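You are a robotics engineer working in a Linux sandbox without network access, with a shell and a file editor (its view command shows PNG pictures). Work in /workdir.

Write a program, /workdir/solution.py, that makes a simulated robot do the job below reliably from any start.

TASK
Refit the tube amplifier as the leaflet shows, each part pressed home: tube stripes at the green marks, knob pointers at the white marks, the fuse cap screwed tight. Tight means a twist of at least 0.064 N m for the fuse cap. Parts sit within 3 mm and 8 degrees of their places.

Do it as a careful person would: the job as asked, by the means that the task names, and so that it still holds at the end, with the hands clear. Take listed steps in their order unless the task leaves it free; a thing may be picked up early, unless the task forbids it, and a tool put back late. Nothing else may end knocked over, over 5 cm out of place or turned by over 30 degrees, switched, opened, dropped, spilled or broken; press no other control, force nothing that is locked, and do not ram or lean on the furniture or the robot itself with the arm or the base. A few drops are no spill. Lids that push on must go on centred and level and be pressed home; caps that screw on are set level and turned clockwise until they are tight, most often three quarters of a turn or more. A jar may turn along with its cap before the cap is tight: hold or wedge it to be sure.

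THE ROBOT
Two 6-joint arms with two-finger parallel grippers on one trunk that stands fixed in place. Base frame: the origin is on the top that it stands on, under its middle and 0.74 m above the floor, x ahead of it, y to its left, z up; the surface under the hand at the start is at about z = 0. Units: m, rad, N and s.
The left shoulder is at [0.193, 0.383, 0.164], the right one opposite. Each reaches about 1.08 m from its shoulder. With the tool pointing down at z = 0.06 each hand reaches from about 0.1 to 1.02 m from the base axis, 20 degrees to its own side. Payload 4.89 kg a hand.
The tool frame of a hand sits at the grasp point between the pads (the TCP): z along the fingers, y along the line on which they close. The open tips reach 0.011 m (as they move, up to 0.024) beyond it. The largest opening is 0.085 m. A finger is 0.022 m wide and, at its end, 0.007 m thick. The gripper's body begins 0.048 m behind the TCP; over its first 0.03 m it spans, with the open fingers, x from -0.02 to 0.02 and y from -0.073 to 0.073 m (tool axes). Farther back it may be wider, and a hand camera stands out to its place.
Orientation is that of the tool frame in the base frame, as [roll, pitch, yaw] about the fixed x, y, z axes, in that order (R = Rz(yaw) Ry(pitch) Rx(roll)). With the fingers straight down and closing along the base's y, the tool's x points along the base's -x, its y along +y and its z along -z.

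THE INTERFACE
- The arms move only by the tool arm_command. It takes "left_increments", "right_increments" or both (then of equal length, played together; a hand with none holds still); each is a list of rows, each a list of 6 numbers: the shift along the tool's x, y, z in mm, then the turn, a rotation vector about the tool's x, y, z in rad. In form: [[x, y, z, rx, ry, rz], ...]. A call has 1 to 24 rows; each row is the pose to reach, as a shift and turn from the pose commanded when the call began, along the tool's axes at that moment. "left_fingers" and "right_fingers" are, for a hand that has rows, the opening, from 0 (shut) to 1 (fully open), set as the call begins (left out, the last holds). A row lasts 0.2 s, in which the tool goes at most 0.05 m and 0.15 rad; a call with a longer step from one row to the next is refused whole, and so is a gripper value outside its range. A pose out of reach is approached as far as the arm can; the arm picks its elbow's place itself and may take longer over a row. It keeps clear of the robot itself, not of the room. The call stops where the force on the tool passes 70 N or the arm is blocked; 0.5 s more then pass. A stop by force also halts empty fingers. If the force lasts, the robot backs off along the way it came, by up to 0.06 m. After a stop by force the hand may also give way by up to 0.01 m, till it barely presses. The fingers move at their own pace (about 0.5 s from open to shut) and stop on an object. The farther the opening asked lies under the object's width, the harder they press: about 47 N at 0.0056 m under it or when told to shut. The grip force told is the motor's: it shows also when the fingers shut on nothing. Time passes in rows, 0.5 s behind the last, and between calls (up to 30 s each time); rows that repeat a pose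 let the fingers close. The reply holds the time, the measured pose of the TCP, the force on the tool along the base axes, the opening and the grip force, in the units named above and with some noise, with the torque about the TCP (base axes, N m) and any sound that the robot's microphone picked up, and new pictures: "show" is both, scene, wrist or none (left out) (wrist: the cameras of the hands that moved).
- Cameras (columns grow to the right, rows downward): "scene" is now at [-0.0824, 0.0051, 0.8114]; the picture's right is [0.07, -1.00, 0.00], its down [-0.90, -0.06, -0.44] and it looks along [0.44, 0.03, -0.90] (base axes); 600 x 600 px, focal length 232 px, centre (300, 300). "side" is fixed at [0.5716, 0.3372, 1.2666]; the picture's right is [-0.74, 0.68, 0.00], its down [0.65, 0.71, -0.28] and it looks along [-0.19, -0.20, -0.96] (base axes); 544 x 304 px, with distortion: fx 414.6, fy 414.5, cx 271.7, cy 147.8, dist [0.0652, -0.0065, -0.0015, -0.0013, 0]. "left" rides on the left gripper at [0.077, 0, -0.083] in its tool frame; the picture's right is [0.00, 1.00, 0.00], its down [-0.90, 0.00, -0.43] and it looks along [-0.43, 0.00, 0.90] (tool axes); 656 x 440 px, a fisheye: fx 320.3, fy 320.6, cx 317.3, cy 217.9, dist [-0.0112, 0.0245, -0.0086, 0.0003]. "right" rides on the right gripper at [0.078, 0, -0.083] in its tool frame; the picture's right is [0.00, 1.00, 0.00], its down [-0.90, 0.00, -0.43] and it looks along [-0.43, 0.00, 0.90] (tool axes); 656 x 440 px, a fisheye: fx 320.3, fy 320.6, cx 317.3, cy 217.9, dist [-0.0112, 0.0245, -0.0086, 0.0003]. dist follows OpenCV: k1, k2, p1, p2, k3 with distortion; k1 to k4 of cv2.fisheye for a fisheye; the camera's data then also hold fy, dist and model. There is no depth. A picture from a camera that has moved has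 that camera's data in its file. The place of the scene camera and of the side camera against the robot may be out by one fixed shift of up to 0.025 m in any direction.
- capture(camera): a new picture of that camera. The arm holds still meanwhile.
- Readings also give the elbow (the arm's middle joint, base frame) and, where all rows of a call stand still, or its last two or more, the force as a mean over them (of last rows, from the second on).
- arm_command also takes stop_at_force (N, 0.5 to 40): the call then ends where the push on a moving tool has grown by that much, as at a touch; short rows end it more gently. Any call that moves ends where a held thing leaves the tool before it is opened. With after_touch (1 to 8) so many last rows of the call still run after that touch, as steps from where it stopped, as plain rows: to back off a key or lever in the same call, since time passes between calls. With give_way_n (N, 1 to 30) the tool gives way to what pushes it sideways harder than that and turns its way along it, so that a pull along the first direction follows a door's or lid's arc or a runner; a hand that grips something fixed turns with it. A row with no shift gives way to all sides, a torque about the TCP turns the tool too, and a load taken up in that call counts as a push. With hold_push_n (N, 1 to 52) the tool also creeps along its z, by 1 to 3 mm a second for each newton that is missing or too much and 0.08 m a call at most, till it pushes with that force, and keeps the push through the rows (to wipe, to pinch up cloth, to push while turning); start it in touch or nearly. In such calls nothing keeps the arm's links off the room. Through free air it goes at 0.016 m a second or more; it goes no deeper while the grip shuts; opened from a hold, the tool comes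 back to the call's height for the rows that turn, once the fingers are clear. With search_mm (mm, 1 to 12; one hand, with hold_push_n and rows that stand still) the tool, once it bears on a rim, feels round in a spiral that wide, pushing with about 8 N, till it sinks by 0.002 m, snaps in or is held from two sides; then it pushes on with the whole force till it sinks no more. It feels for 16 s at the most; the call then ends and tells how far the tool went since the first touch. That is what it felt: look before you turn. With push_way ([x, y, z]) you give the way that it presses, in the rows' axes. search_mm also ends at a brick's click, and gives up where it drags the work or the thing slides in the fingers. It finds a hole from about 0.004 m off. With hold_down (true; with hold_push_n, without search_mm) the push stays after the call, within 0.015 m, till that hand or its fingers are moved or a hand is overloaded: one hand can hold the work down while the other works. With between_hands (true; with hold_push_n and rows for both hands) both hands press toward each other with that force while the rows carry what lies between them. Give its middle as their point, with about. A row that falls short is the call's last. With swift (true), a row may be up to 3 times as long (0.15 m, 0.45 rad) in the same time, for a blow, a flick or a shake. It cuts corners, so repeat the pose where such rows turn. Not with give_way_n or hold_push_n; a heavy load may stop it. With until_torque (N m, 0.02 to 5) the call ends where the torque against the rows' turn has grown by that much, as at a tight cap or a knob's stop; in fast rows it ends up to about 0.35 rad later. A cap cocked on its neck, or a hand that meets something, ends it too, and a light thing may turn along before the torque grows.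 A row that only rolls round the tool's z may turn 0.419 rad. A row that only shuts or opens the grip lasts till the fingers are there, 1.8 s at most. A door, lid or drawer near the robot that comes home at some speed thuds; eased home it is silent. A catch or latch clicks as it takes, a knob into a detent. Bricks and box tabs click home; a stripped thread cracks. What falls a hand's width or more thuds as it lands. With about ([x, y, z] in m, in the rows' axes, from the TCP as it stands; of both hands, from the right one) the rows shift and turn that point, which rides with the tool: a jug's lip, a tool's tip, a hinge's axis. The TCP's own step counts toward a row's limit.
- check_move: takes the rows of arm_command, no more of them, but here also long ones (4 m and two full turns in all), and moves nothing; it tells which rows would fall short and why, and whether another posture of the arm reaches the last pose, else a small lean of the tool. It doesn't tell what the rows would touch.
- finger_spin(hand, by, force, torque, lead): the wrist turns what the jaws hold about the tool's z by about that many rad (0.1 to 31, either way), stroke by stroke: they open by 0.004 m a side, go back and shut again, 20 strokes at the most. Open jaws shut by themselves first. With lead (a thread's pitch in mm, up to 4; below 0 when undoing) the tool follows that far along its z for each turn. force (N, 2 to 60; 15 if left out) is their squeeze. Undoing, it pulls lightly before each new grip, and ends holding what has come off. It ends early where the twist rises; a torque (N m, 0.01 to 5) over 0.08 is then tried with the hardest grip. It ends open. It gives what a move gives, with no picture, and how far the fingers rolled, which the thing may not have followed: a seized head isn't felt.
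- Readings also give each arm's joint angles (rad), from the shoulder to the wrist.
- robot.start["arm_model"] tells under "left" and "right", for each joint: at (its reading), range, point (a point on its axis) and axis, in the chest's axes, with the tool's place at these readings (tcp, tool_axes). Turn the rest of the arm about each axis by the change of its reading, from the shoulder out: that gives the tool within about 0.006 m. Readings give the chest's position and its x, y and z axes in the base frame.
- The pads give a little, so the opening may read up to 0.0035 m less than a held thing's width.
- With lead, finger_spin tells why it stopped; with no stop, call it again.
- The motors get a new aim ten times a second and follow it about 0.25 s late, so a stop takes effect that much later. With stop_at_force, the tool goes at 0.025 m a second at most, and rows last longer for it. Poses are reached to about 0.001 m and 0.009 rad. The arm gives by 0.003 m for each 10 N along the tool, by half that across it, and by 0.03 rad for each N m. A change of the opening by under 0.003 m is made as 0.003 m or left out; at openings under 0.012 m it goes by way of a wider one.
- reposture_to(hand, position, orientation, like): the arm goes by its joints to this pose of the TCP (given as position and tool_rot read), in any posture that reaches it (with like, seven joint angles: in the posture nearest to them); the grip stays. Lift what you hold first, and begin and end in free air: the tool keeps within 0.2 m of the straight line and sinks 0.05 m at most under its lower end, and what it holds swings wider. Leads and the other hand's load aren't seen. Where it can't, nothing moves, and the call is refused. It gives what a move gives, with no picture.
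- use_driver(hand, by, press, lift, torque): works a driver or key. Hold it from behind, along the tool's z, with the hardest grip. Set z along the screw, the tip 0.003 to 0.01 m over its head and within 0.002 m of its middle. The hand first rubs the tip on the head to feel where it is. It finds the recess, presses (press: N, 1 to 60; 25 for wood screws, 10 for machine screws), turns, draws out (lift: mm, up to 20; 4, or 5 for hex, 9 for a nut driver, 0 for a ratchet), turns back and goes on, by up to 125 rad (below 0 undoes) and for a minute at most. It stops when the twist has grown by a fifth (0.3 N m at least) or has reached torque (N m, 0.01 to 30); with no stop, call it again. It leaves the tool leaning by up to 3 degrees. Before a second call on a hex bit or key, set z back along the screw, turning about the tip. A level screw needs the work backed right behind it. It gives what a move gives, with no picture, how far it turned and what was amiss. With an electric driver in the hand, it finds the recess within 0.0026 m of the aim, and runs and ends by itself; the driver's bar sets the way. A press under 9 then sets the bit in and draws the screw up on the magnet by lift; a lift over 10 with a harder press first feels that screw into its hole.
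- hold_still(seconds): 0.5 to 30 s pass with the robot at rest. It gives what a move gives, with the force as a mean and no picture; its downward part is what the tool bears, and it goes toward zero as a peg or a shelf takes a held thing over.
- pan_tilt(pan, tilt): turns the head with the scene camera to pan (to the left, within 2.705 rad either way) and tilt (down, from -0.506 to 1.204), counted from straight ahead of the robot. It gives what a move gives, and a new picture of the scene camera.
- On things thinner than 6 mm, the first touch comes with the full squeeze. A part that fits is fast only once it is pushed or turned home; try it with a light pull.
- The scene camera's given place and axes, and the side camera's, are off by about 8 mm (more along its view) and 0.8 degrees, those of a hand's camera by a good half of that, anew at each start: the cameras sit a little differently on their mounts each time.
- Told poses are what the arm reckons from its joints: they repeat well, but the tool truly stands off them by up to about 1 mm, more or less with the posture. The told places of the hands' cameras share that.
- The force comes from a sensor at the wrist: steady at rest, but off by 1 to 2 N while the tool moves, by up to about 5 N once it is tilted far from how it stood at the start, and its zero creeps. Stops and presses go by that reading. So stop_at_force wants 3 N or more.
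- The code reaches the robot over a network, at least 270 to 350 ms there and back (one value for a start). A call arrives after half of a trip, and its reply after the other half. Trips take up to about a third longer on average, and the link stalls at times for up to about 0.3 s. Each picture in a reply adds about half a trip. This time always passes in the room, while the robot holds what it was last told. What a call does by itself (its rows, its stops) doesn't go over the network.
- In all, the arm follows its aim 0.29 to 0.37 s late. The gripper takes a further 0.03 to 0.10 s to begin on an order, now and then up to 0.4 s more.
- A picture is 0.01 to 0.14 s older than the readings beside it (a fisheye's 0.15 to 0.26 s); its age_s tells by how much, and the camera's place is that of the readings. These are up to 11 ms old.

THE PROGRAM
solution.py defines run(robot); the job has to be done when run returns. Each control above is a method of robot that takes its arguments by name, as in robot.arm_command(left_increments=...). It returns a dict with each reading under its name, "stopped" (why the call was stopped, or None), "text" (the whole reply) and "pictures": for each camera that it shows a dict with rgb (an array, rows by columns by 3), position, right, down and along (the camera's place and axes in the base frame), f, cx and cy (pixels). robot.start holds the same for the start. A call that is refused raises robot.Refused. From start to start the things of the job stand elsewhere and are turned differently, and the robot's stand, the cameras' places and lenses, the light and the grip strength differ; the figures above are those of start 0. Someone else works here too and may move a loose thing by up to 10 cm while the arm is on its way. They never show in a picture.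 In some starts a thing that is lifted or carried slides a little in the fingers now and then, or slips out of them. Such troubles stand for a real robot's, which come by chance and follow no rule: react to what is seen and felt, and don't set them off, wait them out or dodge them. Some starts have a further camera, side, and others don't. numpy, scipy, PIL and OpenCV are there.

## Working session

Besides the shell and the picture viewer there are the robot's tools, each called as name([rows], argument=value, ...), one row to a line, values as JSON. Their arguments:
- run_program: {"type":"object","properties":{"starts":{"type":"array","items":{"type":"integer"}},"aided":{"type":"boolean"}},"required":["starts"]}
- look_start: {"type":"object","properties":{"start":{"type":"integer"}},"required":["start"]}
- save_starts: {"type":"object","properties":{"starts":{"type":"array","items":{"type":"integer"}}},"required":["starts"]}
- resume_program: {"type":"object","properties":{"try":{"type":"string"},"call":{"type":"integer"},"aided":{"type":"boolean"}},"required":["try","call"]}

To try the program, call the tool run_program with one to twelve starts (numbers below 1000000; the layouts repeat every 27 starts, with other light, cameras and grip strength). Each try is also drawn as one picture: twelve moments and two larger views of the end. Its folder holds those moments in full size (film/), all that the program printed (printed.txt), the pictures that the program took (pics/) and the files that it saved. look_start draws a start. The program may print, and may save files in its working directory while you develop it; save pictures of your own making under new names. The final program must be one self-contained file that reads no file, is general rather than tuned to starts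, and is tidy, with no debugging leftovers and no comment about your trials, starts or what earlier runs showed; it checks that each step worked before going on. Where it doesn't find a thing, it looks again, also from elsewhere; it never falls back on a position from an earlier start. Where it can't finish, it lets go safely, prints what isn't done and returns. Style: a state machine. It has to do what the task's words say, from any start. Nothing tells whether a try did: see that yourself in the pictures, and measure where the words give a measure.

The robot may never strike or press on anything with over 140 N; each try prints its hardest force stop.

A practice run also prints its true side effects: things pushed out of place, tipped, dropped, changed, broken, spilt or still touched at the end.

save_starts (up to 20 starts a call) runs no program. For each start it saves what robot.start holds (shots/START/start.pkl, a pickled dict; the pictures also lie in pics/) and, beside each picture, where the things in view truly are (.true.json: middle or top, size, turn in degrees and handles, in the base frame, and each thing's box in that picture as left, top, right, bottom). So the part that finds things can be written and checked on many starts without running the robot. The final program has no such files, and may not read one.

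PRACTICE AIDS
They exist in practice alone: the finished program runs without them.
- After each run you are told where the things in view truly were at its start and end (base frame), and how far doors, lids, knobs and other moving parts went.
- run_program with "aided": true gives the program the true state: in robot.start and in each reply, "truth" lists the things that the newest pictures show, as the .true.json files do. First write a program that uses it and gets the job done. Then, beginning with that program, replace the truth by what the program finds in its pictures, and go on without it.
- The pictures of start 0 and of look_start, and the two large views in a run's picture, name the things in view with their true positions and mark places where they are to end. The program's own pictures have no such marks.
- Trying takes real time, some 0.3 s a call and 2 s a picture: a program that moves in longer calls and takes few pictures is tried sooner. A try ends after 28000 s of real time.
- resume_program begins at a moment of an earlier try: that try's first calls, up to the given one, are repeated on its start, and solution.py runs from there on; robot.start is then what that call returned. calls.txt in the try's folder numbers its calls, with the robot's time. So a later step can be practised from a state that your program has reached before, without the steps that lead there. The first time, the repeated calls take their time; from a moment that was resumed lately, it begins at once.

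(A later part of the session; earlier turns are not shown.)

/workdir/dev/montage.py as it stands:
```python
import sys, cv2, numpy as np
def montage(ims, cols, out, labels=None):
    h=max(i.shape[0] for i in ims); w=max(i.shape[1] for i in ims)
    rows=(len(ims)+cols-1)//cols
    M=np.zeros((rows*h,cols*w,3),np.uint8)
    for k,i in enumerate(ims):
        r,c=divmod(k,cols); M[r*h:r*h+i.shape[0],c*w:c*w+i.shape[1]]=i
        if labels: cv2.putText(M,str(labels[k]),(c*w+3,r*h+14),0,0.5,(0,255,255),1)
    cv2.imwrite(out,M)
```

View /workdir/v/a.png

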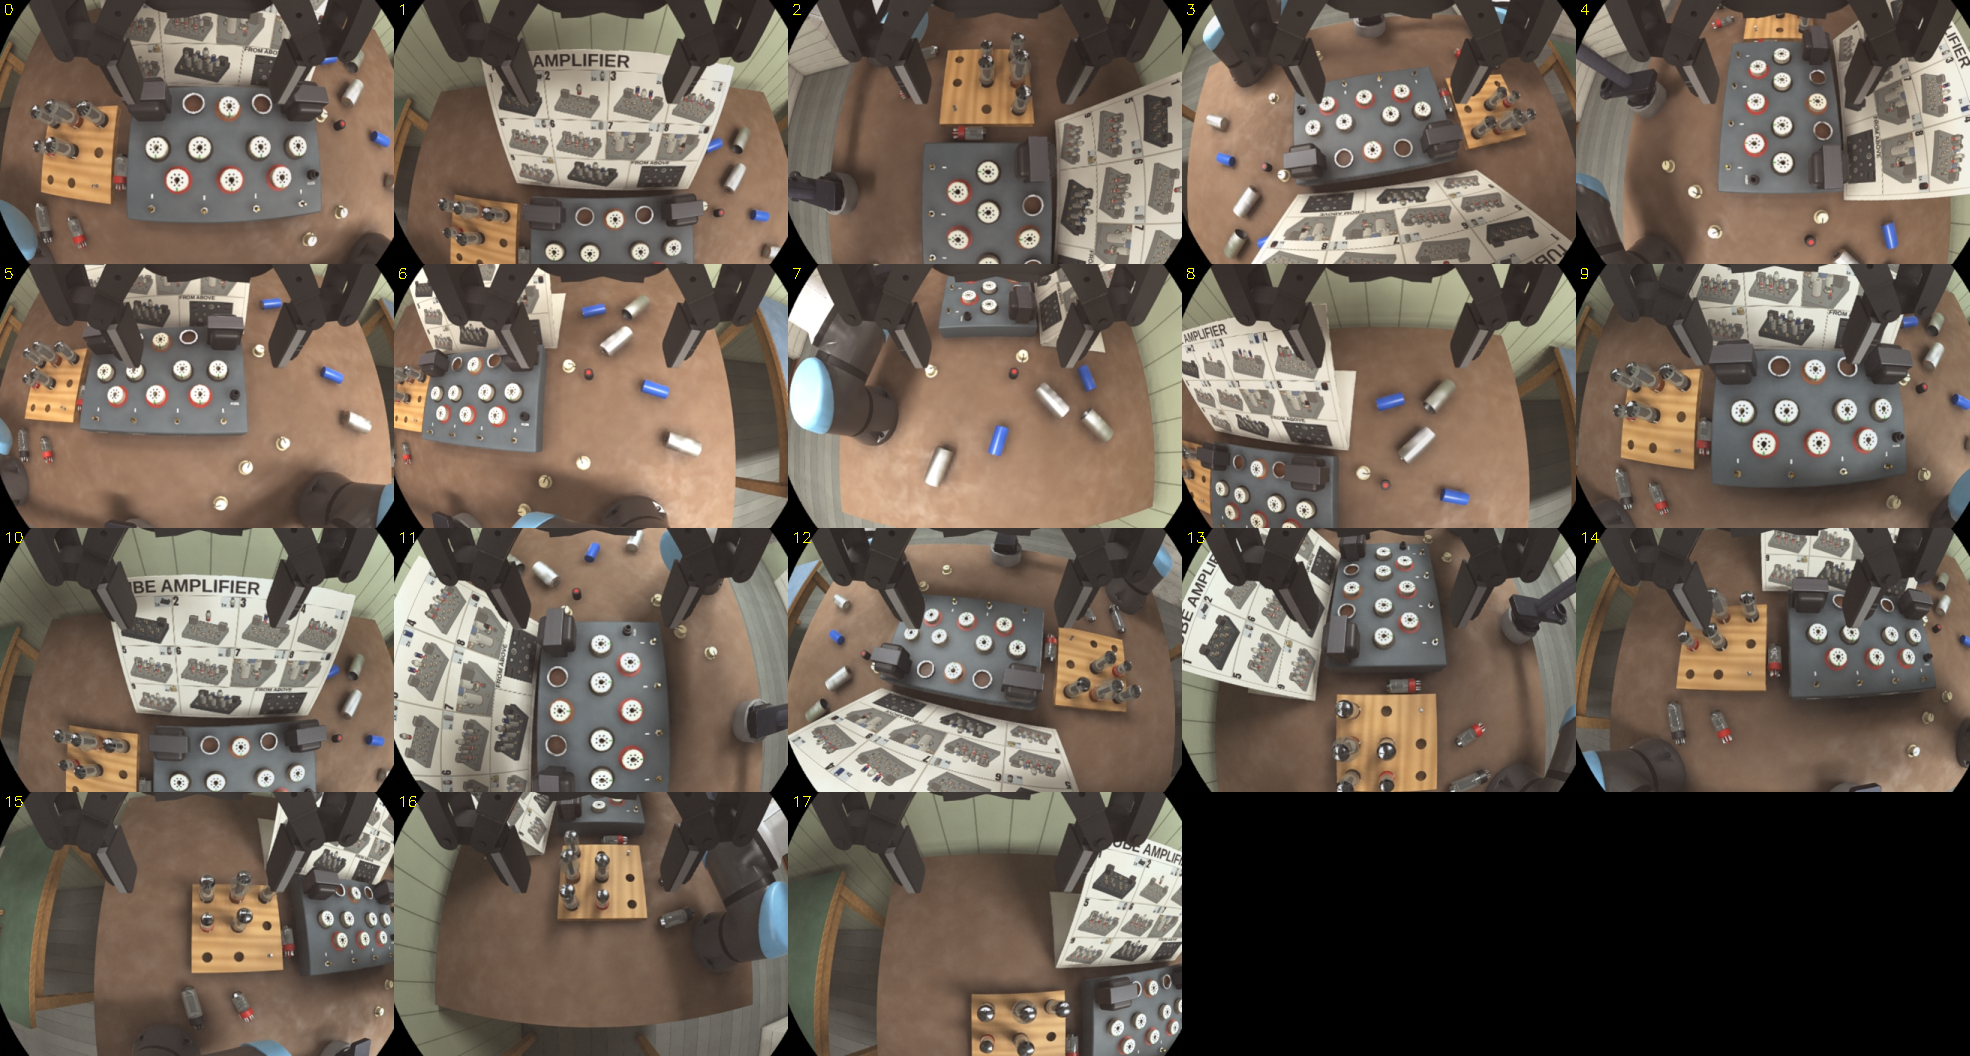

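```bash
cd /workdir; mkdir -p src; cat > src/a_geometry.py <<'E'
"""Refit the tube amplifier in the order of its leaflet.

The hand cameras are calibrated on the amplifier's sockets and survey the table.  A state machine then
takes each part in turn: it looks at it from close by, grips it, passes a lying part to the other hand
so that it hangs upright, measures how it sits in the fingers, presses it home and checks the result.
All lengths are in metres and all angles in radians, in the base frame unless said otherwise.
"""
from dataclasses import dataclass, field

import cv2
import numpy as np
from scipy import ndimage
from scipy.optimize import least_squares
from scipy.spatial.transform import Rotation

MM = 0.001
X, Y, Z = np.eye(3)
DOWN = np.diag([-1.0, 1.0, -1.0])
HANDS = ("left", "right")


# ---------------------------------------------------------------- geometry

def turn(axis, angle):
    return Rotation.from_rotvec(np.asarray(axis) * angle).as_matrix()


def rotvec(matrix):
    return Rotation.from_matrix(matrix).as_rotvec()


def unit(vector):
    return vector / np.linalg.norm(vector, axis=-1, keepdims=True)


def wrap(angle):
    return (angle + np.pi) % (2 * np.pi) - np.pi


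def level(angle):
    """The level unit vector(s) with this heading."""
    return np.stack([np.cos(angle), np.sin(angle), np.zeros_like(angle)], -1)


def heading(vector):
    return np.arctan2(vector[..., 1], vector[..., 0])


def at_height(point, z):
    return np.array([point[0], point[1], z])


def gap(a, b):
    """The distance of two points, seen from above."""
    return np.hypot(a[0] - b[0], a[1] - b[1])


def facing(angle, tilt=0.0):
    """Fingers down and the camera looking toward this heading; a positive tilt makes it look steeper."""
    return turn(Z, angle) @ turn(Y, tilt) @ DOWN


def grid(middle, across, along, half_across, half_along, step):
    """The points of a plane, one per pixel: columns run across, rows along."""
    a = np.arange(-round(half_across / step), round(half_across / step) + 1) * step
    b = np.arange(-round(half_along / step), round(half_along / step) + 1) * step
    return middle + a[None, :, None] * across + b[:, None, None] * along


def peak(values):
    """The index of the largest value, refined by a parabola along each axis, and that value."""
    index = np.array(np.unravel_index(np.argmax(values), values.shape))
    fine = index.astype(float)
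    top = values[tuple(index)]
    for axis, step in enumerate(np.eye(values.ndim, dtype=int)):
        if 0 < index[axis] < values.shape[axis] - 1:
            before, after = values[tuple(index - step)], values[tuple(index + step)]
            fine[axis] += 0.5 * (before - after) / min(before - 2 * top + after, -1e-12)
    return fine, float(top)


# ---------------------------------------------------------------- the arms

SHOULDER = np.array([0.06, -0.42, 0.164])
UPPER_ARM, FOREARM, WRIST_SIDE, WRIST_LINK, WRIST_TO_TCP = 0.425, 0.392, 0.134, 0.1, 0.242
JOINT_RANGE = np.array([[-2.9, 2.9], [-1.6, 1.9], [0.25, 2.82], [-1.1, 4.7], [0.35, 2.79], [-3.02, 3.02]])
MIRROR = {"right": np.array([1.0, 1.0, 1.0]), "left": np.array([1.0, -1.0, 1.0])}


def other(hand):
    return "left" if hand == "right" else "right"


def forward(hand, joints):
    """For rows of joint angles: the TCPs, the tool axes and the links as (start, end, radius)."""
    q = np.atleast_2d(joints).T[:, :, None]
    out, side = level(q[0, :, 0]), level(q[0, :, 0] + np.pi / 2)
    elbow = SHOULDER + UPPER_ARM * (np.sin(q[1]) * out + np.cos(q[1]) * Z)
    wrist = elbow + FOREARM * (np.sin(q[1] + q[2]) * out + np.cos(q[1] + q[2]) * Z)
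    pitch = q[1] + q[2] - q[3]
    link = np.cos(pitch) * out - np.sin(pitch) * Z
    z = np.cos(q[4]) * side - np.sin(q[4]) * (np.cos(pitch) * Z + np.sin(pitch) * out)
    x = -np.cos(q[5]) * link - np.sin(q[5]) * np.cross(z, link)
    bend = wrist + WRIST_SIDE * side
    last = bend + WRIST_LINK * link
    lump = SHOULDER + 0.138 * side
    links = [(lump, elbow + 0.138 * side, 0.058), (elbow + 0.14 * side, elbow, 0.062), (elbow, wrist, 0.046),
             (wrist, bend, 0.046), (bend - 0.015 * link, last, 0.046), (last - 0.015 * z, last + 0.125 * z, 0.044),
             (SHOULDER + 0 * side, lump, 0.068), (SHOULDER + 0 * side, SHOULDER - 0.15 * Z + 0 * side, 0.07)]
    m = MIRROR[hand]
    axes = np.stack([x, np.cross(z, x), z], -1) * np.outer(m, m)
    return (last + WRIST_TO_TCP * z) * m, axes, [(a * m, b * m, r) for a, b, r in links]


def inverse(hand, position, axes):
    """The joint angles, elbow up, that give this tool pose, or None."""
    m = MIRROR[hand]
    x, _, z = (axes * np.outer(m, m)).T
    last = position * m - WRIST_TO_TCP * z - SHOULDER
    distance = np.hypot(last[0], last[1])
    if distance < WRIST_SIDE + 0.02:
        return None
    pan = heading(last) - np.arcsin(WRIST_SIDE / distance)
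    out, side = level(pan), level(pan + np.pi / 2)
    pitch = np.arctan2(-z @ out, -z[2])
    link = np.cos(pitch) * out - np.sin(pitch) * Z
    wrist = last - WRIST_LINK * link
    cosine = ((wrist @ out) ** 2 + wrist[2] ** 2 - UPPER_ARM ** 2 - FOREARM ** 2) / (2 * UPPER_ARM * FOREARM)
    if abs(cosine) > 1:
        return None
    elbow = np.arccos(cosine)
    lift = np.arctan2(wrist @ out, wrist[2]) - np.arctan2(FOREARM * np.sin(elbow), UPPER_ARM + FOREARM * cosine)
    joints = np.array([pan, lift, elbow, lift + elbow - pitch, np.arccos(np.clip(z @ side, -1, 1)),
                       np.arctan2(-x @ np.cross(z, link), -x @ link)])
    return joints if np.all((joints >= JOINT_RANGE[:, 0]) & (joints <= JOINT_RANGE[:, 1])) else None
E
cat > src/b_camera.py <<'E'


# ---------------------------------------------------------------- hand cameras

CAMERA_PLACE = np.array([0.0775, 0.0, -0.083])
CAMERA_AXES = Rotation.from_euler("xyz", [-0.4445, 0.0, np.pi / 2]).as_matrix()


class View:
    """One picture of a hand's fisheye camera, with the pose of the tool that took it."""

    def __init__(self, hand, picture, tcp, mount):
        self.hand = hand
        self.rgb = np.asarray(picture["rgb"], np.float32)
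        self.focal = np.array([picture["f"], picture["fy"]])
        self.centre = np.array([picture["cx"], picture["cy"]])
        self.distortion = np.r_[np.asarray(picture["dist"])[::-1], 1.0]
        u, _, vt = np.linalg.svd(np.array([picture["right"], picture["down"], picture["along"]]).T)
        self.tcp, self.tool = np.asarray(tcp, float), u @ vt @ CAMERA_AXES.T
        self.set_mount(mount)

    def set_mount(self, mount):
        """The mount is the camera's true shift and turn from its nominal seat, in the tool's axes."""
        self.place = self.tcp + self.tool @ (CAMERA_PLACE + mount[:3])
        self.axes = self.tool @ Rotation.from_rotvec(mount[3:]).as_matrix() @ CAMERA_AXES

    def pixel(self, points):
        local = (points - self.place) @ self.axes
        radius = np.hypot(local[..., 0], local[..., 1]) + 1e-12
        angle = np.arctan2(radius, local[..., 2])
        bent = angle * np.polyval(self.distortion, np.minimum(angle, 1.3) ** 2)
        return local[..., :2] * (bent / radius)[..., None] * self.focal + self.centre

    def ray(self, pixels):
        offset = (np.asarray(pixels, float) - self.centre) / self.focal
        bent = angle = np.linalg.norm(offset, axis=-1) + 1e-12
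        for _ in range(5):
            angle = bent / np.polyval(self.distortion, angle ** 2)
        local = np.concatenate([offset * (np.sin(angle) / bent)[..., None], np.cos(angle)[..., None]], -1)
        return local @ self.axes.T

    def on_level(self, pixels, z):
        rays = self.ray(pixels)
        return self.place + rays * ((z - self.place[2]) / np.minimum(rays[..., 2], -1e-6))[..., None]

    def shows(self, points):
        pixels = self.pixel(points)
        inside = np.all((pixels > 1) & (pixels < np.array(self.rgb.shape[1::-1]) - 2), -1)
        return inside & (np.linalg.norm((pixels - self.centre) / self.focal, axis=-1) < 1.02)

    def sample(self, image, points):
        """The values of an image of this view where these points appear."""
        pixels = self.pixel(points).astype(np.float32)
        flat = pixels.reshape(-1, 2)
        padded = np.resize(flat, (-(-len(flat) // 1024), 1024, 2))
        values = cv2.remap(image, padded, None, cv2.INTER_LINEAR, borderMode=cv2.BORDER_REPLICATE)
        return values.reshape(-1, *image.shape[2:])[:len(flat)].reshape(pixels.shape[:-1] + image.shape[2:])

    @property
    def grey(self):
        return self.rgb.mean(2)
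E
cat > src/c_amp.py <<'E'


# ---------------------------------------------------------------- the amplifier

DECK_Z, SOCKET_Z, CLAMP_Z, SHAFT_Z, HOLDER_Z = 0.057, 0.071, 0.067, 0.073, 0.077
SEATS = {
    "brown tube": [(68, 0)],
    "capacitor": [(74, 58), (74, -58)],
    "black tube": [(0, 116), (0, 48), (0, -48), (0, -116)],
    "red tube": [(-50, 82), (-50, 0), (-50, -82)],
    "shield can": [(-50, 82), (-50, 0), (-50, -82)],
    "fuse": [(-50, -145)],
    "fuse cap": [(-50, -145)],
    "knob": [(-98, 123), (-98, 41), (-98, -41), (-98, -123)],
}
TUBES = ("brown tube", "black tube", "red tube")
SOCKETS = np.array([(x * MM, y * MM, SOCKET_Z) for kind in TUBES for x, y in SEATS[kind]])


@dataclass
class Frame:
    """Where a thing stands on the table: its origin and its heading."""
    origin: np.ndarray
    angle: float

    def __call__(self, local):
        return self.origin + np.asarray(local, float) @ turn(Z, self.angle).T

    def local(self, points):
        return (points - self.origin) @ turn(Z, self.angle)


def find_amplifier(view):
    """A first guess of the amplifier's frame, from the pattern of its eight white sockets."""
    step = 2 * MM
    points = grid(at_height(view.tcp, SOCKET_Z), X, Y, 0.3, 0.36, step)
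    light = np.log(view.sample(view.rgb[..., 1], points) + 8)
    discs = (cv2.GaussianBlur(light, (0, 0), 4) - cv2.GaussianBlur(light, (0, 0), 11)) * view.shows(points)
    discs = np.clip(discs, -0.3, 0.3).astype(np.float32)
    best = (-np.inf, None)
    for angle in np.radians(np.arange(-60, 61, 1.5)):
        shifts = Frame(np.zeros(3), angle)(SOCKETS)[:, :2] / step
        total = sum(cv2.warpAffine(discs, np.array([[1, 0, -u], [0, 1, -v]]), discs.shape[::-1]) for u, v in shifts)
        row, column = np.unravel_index(total.argmax(), total.shape)
        if total[row, column] > best[0]:
            best = (total[row, column], Frame(at_height(points[row, column], 0.0), angle))
    return best[1]


def find_socket(view, guess, angle, reach):
    """The pixel of a socket's middle, from its ring of eight pin holes, or None."""
    step, half = 0.4 * MM, 12 * MM
    across, along = level(angle), level(angle + np.pi / 2)
    points = grid(guess, across, along, half + reach, half + reach, step)
    if not view.shows(guess + 12 * MM * np.array([X, Y, -X, -Y])).all():
        return None
    patch = grid(np.zeros(3), X, Y, half, half, step)
    holes = 8.75 * MM * level(np.radians(22.5 + 45 * np.arange(8)))
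    template = -sum(np.exp(-((patch - hole) ** 2).sum(-1) / (2 * (1.15 * MM) ** 2)) for hole in holes)
    ring = np.abs(np.linalg.norm(patch, axis=-1) - 9 * MM) < 2.5 * MM
    match = cv2.matchTemplate(view.sample(view.grey, points), template.astype(np.float32), cv2.TM_CCOEFF_NORMED,
                              mask=ring.astype(np.float32))
    index, score = peak(np.nan_to_num(match, nan=0.0, posinf=0.0, neginf=0.0))
    offset = (index - (np.array(match.shape) - 1) / 2) * step
    if score < 0.75 or np.abs(offset).max() > reach - step:
        return None
    return view.pixel(guess + offset[1] * across + offset[0] * along)


def calibrate(views, amplifier):
    """Fit a camera's mount and the amplifier's frame to the sockets in its views.

    Returns the mount, the frame, the number of sightings and their scatter in pixels."""
    def unpack(values):
        for view in views:
            view.set_mount(values[:6])
        return Frame(values[6:9].copy(), values[9])

    def errors(values):
        sockets = unpack(values)(SOCKETS)
        misses = [views[n].pixel(sockets[k]) - pixels for n, (k, pixels) in sightings.items()]
        prior = np.r_[values[:3] / 0.02, values[3:6] / 0.03, values[8] / 0.004]
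        return np.r_[np.concatenate(misses).ravel(), prior]

    values = np.r_[np.zeros(6), amplifier.origin, amplifier.angle]
    for reach in (22 * MM, 6 * MM, 2.4 * MM):
        frame, sightings = unpack(values), {}
        for n, view in enumerate(views):
            found = [(k, find_socket(view, socket, frame.angle, reach)) for k, socket in enumerate(frame(SOCKETS))]
            found = [(k, pixel) for k, pixel in found if pixel is not None]
            if found:
                sightings[n] = ([k for k, _ in found], np.array([pixel for _, pixel in found]))
        count = sum(len(k) for k, _ in sightings.values())
        if count < 6:
            return np.zeros(6), amplifier, count, np.inf
        fit = least_squares(errors, values, loss="soft_l1", f_scale=0.4, x_scale=MM)
        values = fit.x
    return values[:6], unpack(values), count, float(np.sqrt(np.mean(fit.fun[:-7] ** 2)))
E
cat > dev/lib.py <<'E'
import glob,pickle,json,os,sys,time
sys.path.insert(0,'/workdir/dev')
from montage import montage
for _f in sorted(glob.glob('/workdir/src/*.py')): exec(compile(open(_f).read(),_f,'exec'))
def truth(s):
    T={}
    for f in glob.glob(f'/workdir/shots/{s%27}/pics/*.true.json'):
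        for t in json.load(open(f))['things']: T[(t['name'],tuple(t['centre']))]=t
    return list(T.values())
def show(ims,cols,out='/workdir/v/a.png',labels=None,scale=1):
    ims=[np.clip(i,0,255).astype(np.uint8) for i in ims]
    ims=[np.dstack([i]*3) if i.ndim==2 else i[:,:,::-1] for i in ims]
    if scale!=1: ims=[cv2.resize(i,None,fx=scale,fy=scale,interpolation=cv2.INTER_AREA if scale<1 else cv2.INTER_CUBIC) for i in ims]
    montage(ims,cols,out,labels)
E
cat > dev/t2.py <<'E'
from lib import *
for f in sorted(glob.glob('runs/007*/scan.pkl')):
    D=pickle.load(open(f,'rb'))
    for h in HANDS:
        t=time.time()
        V=[View(h,d[4],d[1],np.zeros(6)) for d in D if d[0]==h]
        a=find_amplifier(V[0]); m,fr,n,rms=calibrate(V,a)
        print(f[5:15],h,np.round(a.origin*1000),'->',np.round(fr.origin*1000,2),round(np.degrees(fr.angle),2),n,round(rms,3),np.round(m*1000,1),round(time.time()-t,1))
E
python3 dev/t2.py
```

```text
007_start1 left [360.  43.   0.] -> [354.24  49.8    1.28] -0.02 60 0.119 [ 5.3  4.3 -8.9  7.7  5.5  0.4] 2.0
007_start1 right [358.  44.   0.] -> [ 3.542e+02  4.974e+01 -2.100e-01] -0.04 55 0.083 [ 4.   1.7 -5.   3.9 -0.6 -8.7] 2.0
007_start2 left [353. -54.   0.] -> [353.91 -49.24   0.97] 0.06 46 0.158 [-2.5 -0.6  0.5 -6.3 -2.5  2.2] 1.9
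007_start2 right [354. -56.   0.] -> [352.95 -50.06   0.57] 0.02 57 0.155 [-2.4  3.4 -3.9  1.3  2.5  2.3] 2.0
007_start3 left [355.  -4.   0.] -> [3.5394e+02 6.0000e-02 1.1900e+00] 0.01 55 0.086 [ 1.4 -1.3 -4.6  3.   0.2 -1.8] 2.0
007_start3 right [356.  -2.   0.] -> [ 3.5414e+02 -6.0000e-02  8.1000e-01] 0.04 58 0.078 [ -1.9  -1.6  -0.   -0.9   3.9 -14.5] 2.0
007_start4 left [353.  48.   0.] -> [3.5435e+02 4.9940e+01 4.0000e-02] 0.0 59 0.116 [-3.7  1.   3.8  0.8  1.1  6.5] 1.9
007_start4 right [352.  46.   0.] -> [354.24  49.72   0.74] -0.02 52 0.078 [ 0.5  1.7 -5.9 -2.7 -4.1  4.5] 1.9
```

```bash
cd /workdir; cat > dev/exp_base.py <<'E'

import pickle
VIEWS=[((0.36,-0.01,0.26),0,0.2),((0.36,0.10,0.29),90,0.15),((0.45,-0.03,0.33),170,0.1),((0.35,-0.15,0.30),90,0.15),((0.26,-0.14,0.30),0,0.15)]
class B:
    def __init__(s,robot):
        s.r=robot; s.last=robot.start; s.mount={h:np.zeros(6) for h in HANDS}; s.amp={}; s.shots=[]
    def pose(s,h):
        return np.array(s.last[h+'_position']), Rotation.from_euler('xyz',s.last[h+'_tool_rot']).as_matrix()
    def play(s,h,poses,fingers=None,**kw):
        while poses:
            p0,R0=s.pose(h)
            rows=[list(R0.T@(a-p0)*1000)+list(rotvec(R0.T@Bm)) for a,Bm in poses[:24]]; poses=poses[24:]
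            a={h+'_increments':rows}
            if fingers is not None: a[h+'_fingers']=float(np.clip(fingers/0.085,0,1))
            s.last=s.r.arm_command(**a,**({} if poses else kw))
            if s.last['stopped']: print('  STOP',s.last['stopped']); break
        return s.last
    def line(s,h,p,R=None,step=0.045,settle=1,**kw):
        p0,R0=s.pose(h); p=np.array(p,float); R=R0 if R is None else R; w=rotvec(R0.T@R)
        n=int(max(1,np.ceil(np.linalg.norm(p-p0)/step),np.ceil(np.linalg.norm(w)/0.135)))
        return s.play(h,[(p0+(p-p0)*k/n,R0@Rotation.from_rotvec(w*k/n).as_matrix()) for k in range(1,n+1)]+[(p,R)]*settle,**kw)
    def go(s,h,p,R,**kw):
        p=np.array(p,float); q1=inverse(h,p,R)
        if q1 is None: print('no ik',h,p); return
        q0=np.delete(s.last[h+'_joint angles'],2); n=2
        while True:
            P,RR,_=forward(h,np.linspace(q0,q1,n+1))
            if np.linalg.norm(np.diff(P,axis=0),axis=1).max()<0.045 and (Rotation.from_matrix(RR[:-1]).inv()*Rotation.from_matrix(RR[1:])).magnitude().max()<0.135: break
            n+=1
        s.play(h,list(zip(P[1:-1],RR[1:-1]))+[(p,R)]*3,**kw)
        e=np.linalg.norm(s.pose(h)[0]-p)
        if e>0.003: print('short',h,p,e,s.last['text'][:300])
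        return s.last
    def grip(s,h,w,n=2,**kw): return s.play(h,[s.pose(h)]*n,fingers=w,**kw)
    def look(s,h,tag=''):
        s.play(h,[s.pose(h)],show='wrist'); pic=s.last['pictures'][h]
        s.shots.append((tag,h,pic,{k:v for k,v in s.last.items() if k not in('pictures',)},s.mount[h].copy()))
        return View(h,pic,s.last[h+'_position'],s.mount[h])
    def say(s,h,tag=''):
        l=s.last; ex=[x for x in l['text'].split('\n') if not x.startswith(('clock','left_','right_','chest','head','left joints','right joints'))]
        print(tag,np.round(np.array(l[h+'_position'])*1000,1),'F',l[h+'_ft_force'],'T',l[h+'_wrist_torque'],'w',l[h+'_grip_width'],l[h+'_grasp_force'],'yaw',round(np.degrees(wrap(l[h+'_tool_rot'][2]-np.pi)),1),ex if ex else '')
    def park(s,h): s.go(h,np.array([0.35,-0.55,0.40])*MIRROR[h],DOWN)
    def setup(s):
        for h in HANDS: s.line(h,at_height(s.pose(h)[0],0.38),DOWN)
        s.park('left')
        for h in ('right','left'):
            V=[]
            for p,yaw,tilt in VIEWS:
                s.go(h,np.array(p)*MIRROR[h],facing(np.radians(yaw)*MIRROR[h][1],tilt),show='wrist')
                V.append(View(h,s.last['pictures'][h],s.last[h+'_position'],np.zeros(6)))
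            s.mount[h],s.amp[h],n,rms=calibrate(V,find_amplifier(V[0])); print(h,s.amp[h],n,rms,list(np.round(s.mount[h],5)))
            s.park(h)
    def true(s,name,near):
        T=[t for t in s.last.get('truth',s.r.start['truth']) if name in t['name']]
        return min(T,key=lambda t:gap(t['centre'],near))
    def save(s): pickle.dump(s.shots,open('shots.pkl','wb'))
E
cat > dev/mk.sh <<'E'
#!/bin/bash
# experiment build: sources + exp base + given file
cd /workdir; cat src/[a-c]_*.py dev/exp_base.py $1 > solution.py
E
chmod +x dev/mk.sh
cat > dev/e1.py <<'E'
def run(robot):
    b=B(robot); print(type(robot.start['truth']), str(robot.start['truth'])[:300]); b.setup()
    # geometry of the left hand, seen by the right one
    b.go('left',(0.33,0.12,0.32),facing(0))
    R=turn(X,1.15)@facing(np.pi/2)
    for w in (0.085,0.04,0.0):
        b.grip('left',w,4)
        b.go('right',(0.30,-0.08,0.38),R); b.look('right','side%d'%(w*1000))
    b.go('left',(0.33,0.12,0.32),facing(-np.pi/2))
    for w in (0.085,0.04,0.02,0.0):
        b.grip('left',w,4); b.look('right','front%d'%(w*1000)); b.look('left','own%d'%(w*1000))
    b.park('right')
    h='left'; amp=b.amp[h]
    psi=np.radians(-86+90); R=facing(psi); c=np.array([0.381,0.305,0])
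    b.go(h,c+[0,0,0.2],R,fingers=0.05); b.line(h,c+[0,0,0.135]); b.look(h,'above')
    b.line(h,c+[0,0,0.094]); b.look(h,'around'); b.grip(h,0.0,4); b.say(h,'gripped'); b.look(h,'gripped')
    b.line(h,c+[0,0,0.115],step=0.005); b.say(h,'lift'); b.line(h,c+[0,0,0.26]); b.look(h,'held'); b.say(h,'held')
    s=amp([0,0.116,0]); R=facing(amp.angle)
    b.go(h,s+[0,0,0.26],R); b.line(h,s+[0,0,0.168]); b.line(h,s+[0,0,0.168]); b.look(h,'over'); b.say(h,'over')
    # pins' tip is 0.088 under the TCP: touch at 0.159
    for dx,dy,da in [(8,0,0),(3,0,0),(0,2,0),(0,0,20),(0,0,10),(0,0,5),(0,1,0)]:
        R=facing(amp.angle+np.radians(da)); p=s+[dx*MM,dy*MM,0]
        b.line(h,p+[0,0,0.165],R); b.line(h,p+[0,0,0.165],R)
        b.line(h,p+[0,0,0.140],R,step=0.002,stop_at_force=5); b.say(h,f'try {dx} {dy} {da}')
        b.line(h,at_height(b.pose(h)[0],0.165)); b.say(h,'   up')
    R=facing(amp.angle); b.line(h,s+[0,0,0.165],R); b.line(h,s+[0,0,0.161],R)
    for k in range(22):
        b.line(h,s+[0,0,0.160-k*0.001],R); b.say(h,'step')
        if b.last[h+'_ft_force'][2]>48: break
    b.look(h,'in'); b.grip(h,0.05,3); b.line(h,s+[0,0,0.2]); b.look(h,'after'); b.save()
E
dev/mk.sh dev/e1.py
```

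```text
(no output)
```

run_program(starts=[0], aided=true)

```text
start 0: the program ran to its end; ended at 214 s after 108 calls; force stops 0; side effects: none; picture: runs/008_start0/film.png
truly, at the start (base frame, m): cartridge fuse middle [0.25, 0.322, 0.02], turned -98.0 degrees; brown based tube middle [0.563, 0.341, 0.02], turned 46.0 degrees; blue capacitor middle [0.514, -0.219, 0.015], turned 169.0 degrees; blue capacitor middle [0.535, 0.003, 0.015], turned 180.0 degrees; black based tube middle [0.399, 0.435, 0.055], turned -128.0 degrees; black based tube middle [0.381, 0.305, 0.055], turned -86.0 degrees; black based tube middle [0.325, 0.379, 0.055], turned -63.0 degrees; black based tube middle [0.268, 0.453, 0.055], turned -113.0 degrees; red based tube middle [0.333, 0.444, 0.042], turned -73.0 degrees; shield can middle [0.528, -0.299, 0.019], turned -165.0 degrees; red based tube middle [0.316, 0.313, 0.042], turned -133.0 degrees; shield can middle [0.422, -0.219, 0.019], turned -78.0 degrees; red based tube middle [0.259, 0.388, 0.042], turned -90.0 degrees; shield can middle [0.528, -0.452, 0.019], turned 146.0 degrees; pointer knob middle [0.215, -0.161, 0.01], turned 94.0 degrees; pointer knob middle [0.086, -0.162, 0.01], turned -51.0 degrees
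truly, at the end (base frame, m): cartridge fuse middle [0.25, 0.322, 0.02], turned -98.0 degrees; brown based tube middle [0.563, 0.341, 0.02], turned 46.0 degrees; blue capacitor middle [0.514, -0.219, 0.015], turned 169.0 degrees; blue capacitor middle [0.535, 0.003, 0.015], turned 180.0 degrees; black based tube middle [0.399, 0.435, 0.055], turned -128.0 degrees; black based tube middle [0.354, 0.166, 0.106], turned -89.0 degrees; black based tube middle [0.325, 0.379, 0.055], turned -63.0 degrees; black based tube middle [0.268, 0.453, 0.055], turned -113.0 degrees; red based tube middle [0.333, 0.444, 0.042], turned -73.0 degrees; shield can middle [0.528, -0.299, 0.019], turned -165.0 degrees; red based tube middle [0.316, 0.313, 0.042], turned -133.0 degrees; shield can middle [0.422, -0.219, 0.019], turned -78.0 degrees; red based tube middle [0.259, 0.388, 0.042], turned -90.0 degrees; shield can middle [0.528, -0.452, 0.019], turned 146.0 degrees; pointer knob middle [0.215, -0.161, 0.01], turned 94.0 degrees; pointer knob middle [0.086, -0.162, 0.01], turned -51.0 degrees
ar along as the tool got"]
   up [353.5 166.  165. ] F [0.2, 0.0, -0.4] T [0.01, 0.02, 0.0] w 0.0304 46.7 yaw 5.1 
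  STOP stopped in row 13 (left hand): the force on the tool changed by as much as was asked; the commanded pose now lies on the row's line, as far along as the tool got
try 0 1 0 [354.3 166.  146.3] F [0.8, 0.3, 1.7] T [-0.1, -0.11, 0.02] w 0.0304 46.9 yaw 0.0 ["stopped in row 13 (left hand): the force on the tool changed by as much as was asked; the commanded pose now lies on the row's line, as far along as the tool got"]
   up [353.9 165.8 164.8] F [0.3, -0.4, 0.0] T [0.05, 0.05, 0.0] w 0.0304 46.5 yaw 0.0 
step [353.7 166.1 160.7] F [0.0, 0.2, 0.3] T [-0.04, 0.0, -0.01] w 0.0304 47.1 yaw 0.0 
step [353.7 165.2 158.4] F [0.0, 0.1, 0.3] T [-0.01, 0.01, 0.01] w 0.0304 47.0 yaw 0.0 
step [353.6 165.7 157.8] F [0.1, -0.3, 0.1] T [0.06, 0.0, 0.01] w 0.0304 46.5 yaw -0.3 
step [353.9 165.8 156.4] F [0.4, 0.4, 0.7] T [0.08, -0.09, 0.02] w 0.0304 47.0 yaw -0.3 
step [354.  166.1 156.3] F [0.7, 0.7, 0.4] T [0.15, -0.04, 0.02] w 0.0304 47.2 yaw 0.2 
step [353.3 165.4 154.3] F [1.0, 1.5, 0.5] T [0.13, -0.2, 0.02] w 0.0304 47.0 yaw 0.2 
step [353.6 165.8 154.2] F [1.6, 1.8, 0.6] T [0.22, -0.17, 0.0] w 0.0304 46.7 yaw -0.3 
step [353.7 166.1 152.3] F [0.2, 1.7, 0.8] T [0.16, -0.1, 0.03] w 0.0304 46.9 yaw 0.2 
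step [353.8 165.6 152.1] F [-0.5, 2.5, 0.8] T [0.2, -0.04, 0.0] w 0.0304 46.4 yaw 0.2 
step [353.6 165.5 150.7] F [0.5, 2.8, 0.6] T [0.3, -0.06, 0.02] w 0.0304 47.1 yaw -0.3 
step [353.6 165.5 149.6] F [0.3, 0.1, 0.1] T [0.1, -0.01, 0.02] w 0.0304 47.0 yaw 0.2 
step [353.6 165.5 149.5] F [0.0, -0.4, 0.4] T [0.07, 0.0, 0.02] w 0.0304 46.8 yaw -0.3 
step [353.5 165.5 147.4] F [-0.2, 0.1, 0.6] T [-0.02, -0.02, 0.02] w 0.0304 46.5 yaw 0.2 
step [353.4 165.5 147.4] F [0.0, -0.1, 0.6] T [0.02, 0.01, 0.01] w 0.0304 47.0 yaw 0.2 
step [354.5 165.7 146.2] F [-1.4, 0.4, 3.6] T [0.06, 0.07, 0.04] w 0.0304 46.8 yaw -0.3 
step [353.6 166.  146.1] F [-0.7, 0.8, 5.6] T [0.23, 0.1, 0.02] w 0.0304 47.0 yaw -0.3 
step [354.  165.9 146. ] F [-1.5, 0.6, 11.1] T [0.15, 0.22, 0.02] w 0.0304 47.0 yaw 0.2 
step [354.1 165.6 145. ] F [-2.6, 1.3, 18.4] T [0.18, -0.07, 0.03] w 0.0304 46.8 yaw 0.2 ['heard: snap']
step [354.1 165.6 145. ] F [-2.0, 2.4, 25.8] T [0.38, -0.06, 0.02] w 0.0304 47.2 yaw 0.1 
step [354.2 165.6 144.9] F [-4.0, 3.8, 36.5] T [0.35, 0.07, 0.0] w 0.0304 47.3 yaw 0.1 
step [354.1 165.7 144.8] F [-3.6, 6.0, 49.2] T [0.22, 0.07, 0.17] w 0.0304 46.9 yaw -0.1
```

```bash
cd /workdir; grep -v STOP runs/008_start0/printed.txt | cut -c1-170 | head -22; cat > dev/sh.py <<'E'
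from lib import *
# sh.py run cols scale tags...
S=pickle.load(open(glob.glob(f'/workdir/runs/{sys.argv[1]}*/shots.pkl')[0],'rb'))
tags=sys.argv[4:]
sel=[s for s in S if not tags or s[0] in tags]
show([s[2]['rgb'] for s in sel],int(sys.argv[2]),labels=[s[0] for s in sel],scale=float(sys.argv[3]))
E
python3 dev/sh.py 008 4 0.7 side85 side0 front85 front40 front0 own40 own20 own0 gripped held over in
```

```text
<class 'list'> [{'name': 'cartridge fuse', 'centre': [0.25, 0.322, 0.02], 'size': [0.006, 0.006, 0.032], 'yaw': -98.0, 'tilt': 0, 'foot_top_z': [0.004, 0.036]}, {'name': 
right Frame(origin=array([ 3.54134502e-01,  5.02009082e-02, -2.63312483e-04]), angle=np.float64(-0.00077473040721165)) 35 0.07135075720622523 [np.float64(-0.00617), np.fl
left Frame(origin=array([ 3.53723820e-01,  4.97400800e-02, -1.98474424e-04]), angle=np.float64(1.936400148460917e-05)) 36 0.0979040640293039 [np.float64(-0.00429), np.flo
gripped [381.4 304.8  94.3] F [-0.2, -0.1, 1.4] T [-0.05, -0.02, 0.0] w 0.0304 47.2 yaw 3.8 
lift [380.7 304.7 114.5] F [-0.1, 0.4, -0.5] T [-0.07, -0.01, 0.0] w 0.0304 47.3 yaw 3.8 
held [380.7 305.8 259.8] F [0.0, 0.2, -0.2] T [-0.01, -0.02, -0.02] w 0.0304 46.4 yaw 3.8 
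over [353.1 165.5 167.9] F [-0.2, 0.0, 0.1] T [0.01, -0.04, 0.01] w 0.0304 46.5 yaw -0.0 
try 8 0 0 [362.1 165.9 159. ] F [-0.4, 0.2, 1.3] T [-0.04, -0.09, 0.02] w 0.0304 47.0 yaw -0.0 ["stopped in row 6 (left hand): the force on the tool changed by as much as
   up [361.3 166.  165.1] F [-0.3, -0.1, -0.5] T [0.0, -0.03, 0.0] w 0.0304 47.0 yaw -0.0 
try 3 0 0 [356.1 165.9 146.5] F [-1.4, 0.0, 0.8] T [0.03, 0.06, 0.01] w 0.0304 47.5 yaw -0.0 ["stopped in row 12 (left hand): the force on the tool changed by as much as 
   up [356.8 165.8 164.7] F [0.1, 0.3, -0.8] T [-0.03, 0.02, -0.01] w 0.0304 47.1 yaw -0.0 
try 0 2 0 [353.2 167.7 159.1] F [0.2, 0.0, 1.4] T [-0.01, -0.01, 0.01] w 0.0304 47.0 yaw 0.0 ["stopped in row 5 (left hand): the force on the tool changed by as much as w
   up [353.4 167.8 165. ] F [-0.6, -0.1, -0.5] T [0.01, -0.11, -0.01] w 0.0304 46.6 yaw 0.0 
try 0 0 20 [353.7 166.  159. ] F [0.1, 0.1, 1.2] T [-0.02, -0.03, 0.01] w 0.0304 46.5 yaw 19.8 ["stopped in row 6 (left hand): the force on the tool changed by as much as
   up [353.9 166.  164.7] F [-0.1, 0.1, -0.2] T [-0.03, -0.02, -0.01] w 0.0304 47.2 yaw 19.8 
try 0 0 10 [354.2 165.5 158.5] F [0.7, 0.8, 0.6] T [-0.03, 0.0, 0.01] w 0.0304 46.9 yaw 9.8 ["stopped in row 6 (left hand): the force on the tool changed by as much as wa
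   up [354.3 165.4 164.7] F [0.0, 0.1, -0.4] T [-0.02, 0.01, 0.01] w 0.0304 46.7 yaw 9.8 
try 0 0 5 [354.8 166.1 157. ] F [-0.2, -0.2, -0.6] T [0.04, -0.03, 0.02] w 0.0304 46.9 yaw 5.1 ["stopped in row 7 (left hand): the force on the tool changed by as much as
   up [353.5 166.  165. ] F [0.2, 0.0, -0.4] T [0.01, 0.02, 0.0] w 0.0304 46.7 yaw 5.1 
try 0 1 0 [354.3 166.  146.3] F [0.8, 0.3, 1.7] T [-0.1, -0.11, 0.02] w 0.0304 46.9 yaw 0.0 ["stopped in row 13 (left hand): the force on the tool changed by as much as w
   up [353.9 165.8 164.8] F [0.3, -0.4, 0.0] T [0.05, 0.05, 0.0] w 0.0304 46.5 yaw 0.0 
step [353.7 166.1 160.7] F [0.0, 0.2, 0.3] T [-0.04, 0.0, -0.01] w 0.0304 47.1 yaw 0.0 
```

View /workdir/v/a.png

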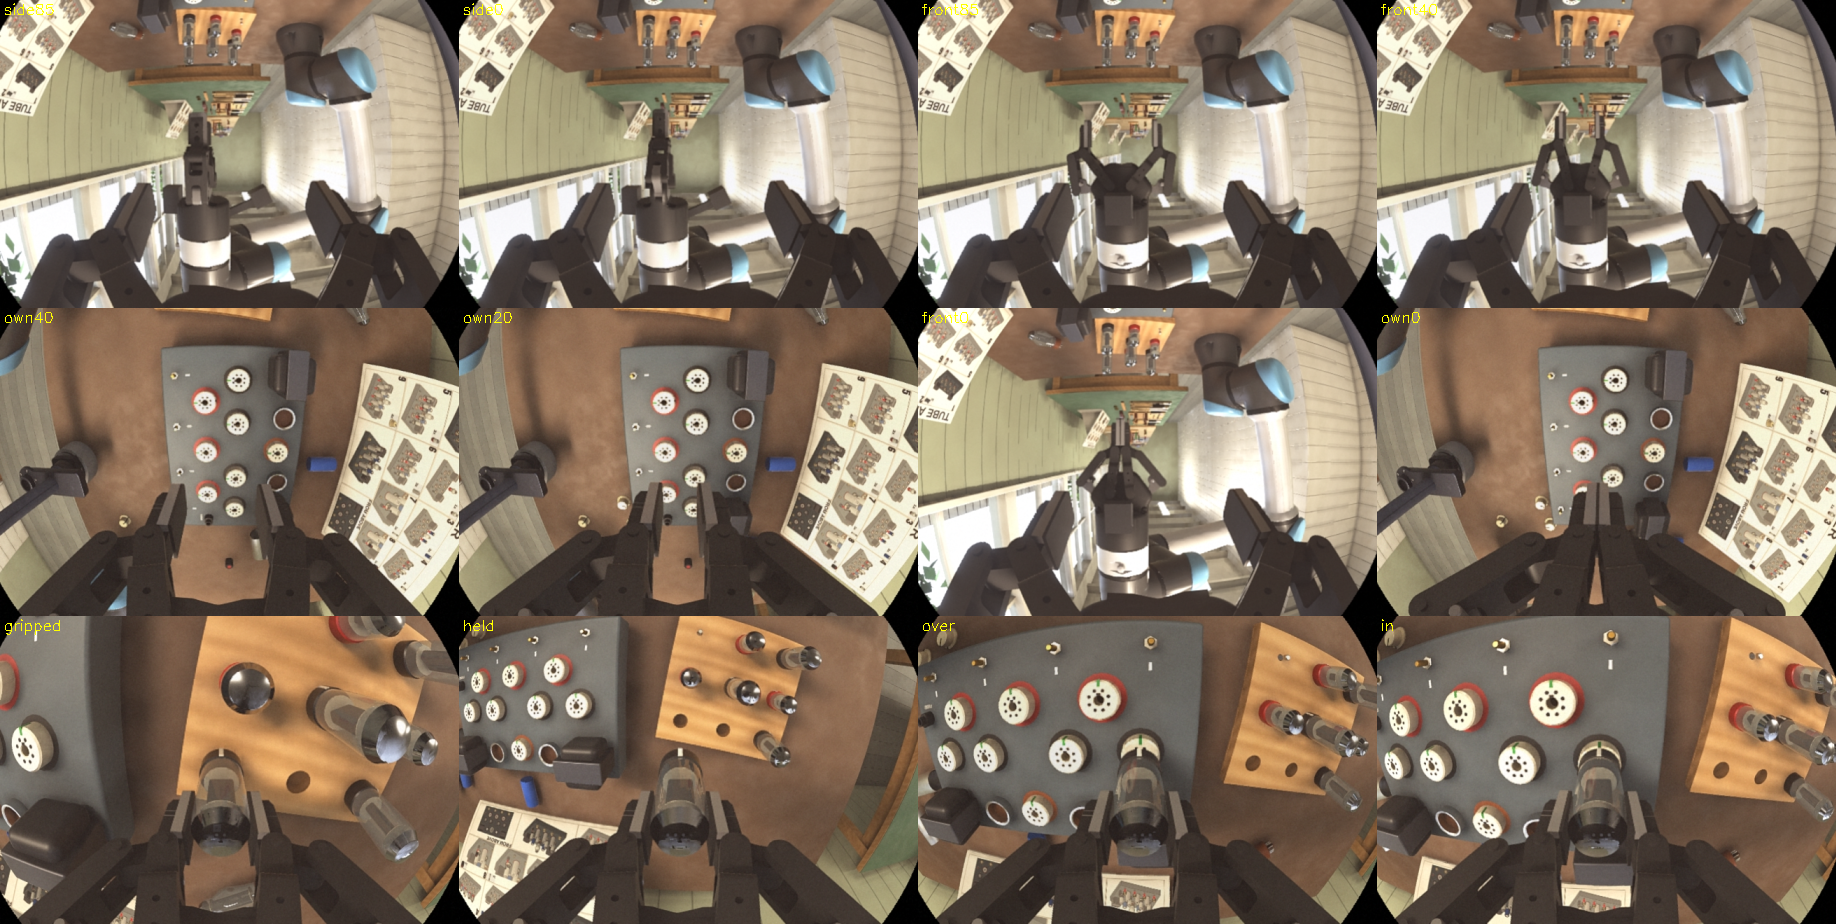

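```bash
cd /workdir; cat > dev/t3.py <<'E'
from lib import *
S={s[0]:s for s in pickle.load(open('runs/008_start0/shots.pkl','rb'))}
def V(s): return View(s[1],s[2],s[3][s[1]+'_position'],s[4])
ims=[]
for tag in ('side40','front85','front40','front20','front0'):
    s=S[tag]; v=V(s); p=np.array(s[3]['left_position']); R=Rotation.from_euler('xyz',s[3]['left_tool_rot']).as_matrix()
    ax=R[:,0] if 'side' in tag else R[:,1]
    G=grid(p-0.06*R[:,2],ax,R[:,2],0.11 if 'side' in tag else 0.08,0.095,0.0005)
    im=np.clip(255*(v.sample(v.rgb,G)/255)**0.6,0,255).astype(np.uint8).copy(); w=im.shape[1]//2
    for z in range(-150,31,10):
        r=(z+155)*2; cv2.line(im,(0,r),(im.shape[1],r),(255,255,0),1) if z%50==0 else cv2.line(im,(0,r),(12,r),(255,255,0),1); cv2.putText(im,str(z),(14,r+4),0,0.3,(255,0,0))
    for a in range(-100,101,10):
        cv2.line(im,(w+2*a,im.shape[0]-(380 if a%50==0 else 10)),(w+2*a,im.shape[0]),(255,255,0),1)
    ims.append(im)
cv2.imwrite('v/a.png',np.hstack(ims)[:,:,::-1])
E
python3 dev/t3.py
```

```text
(no output)
```

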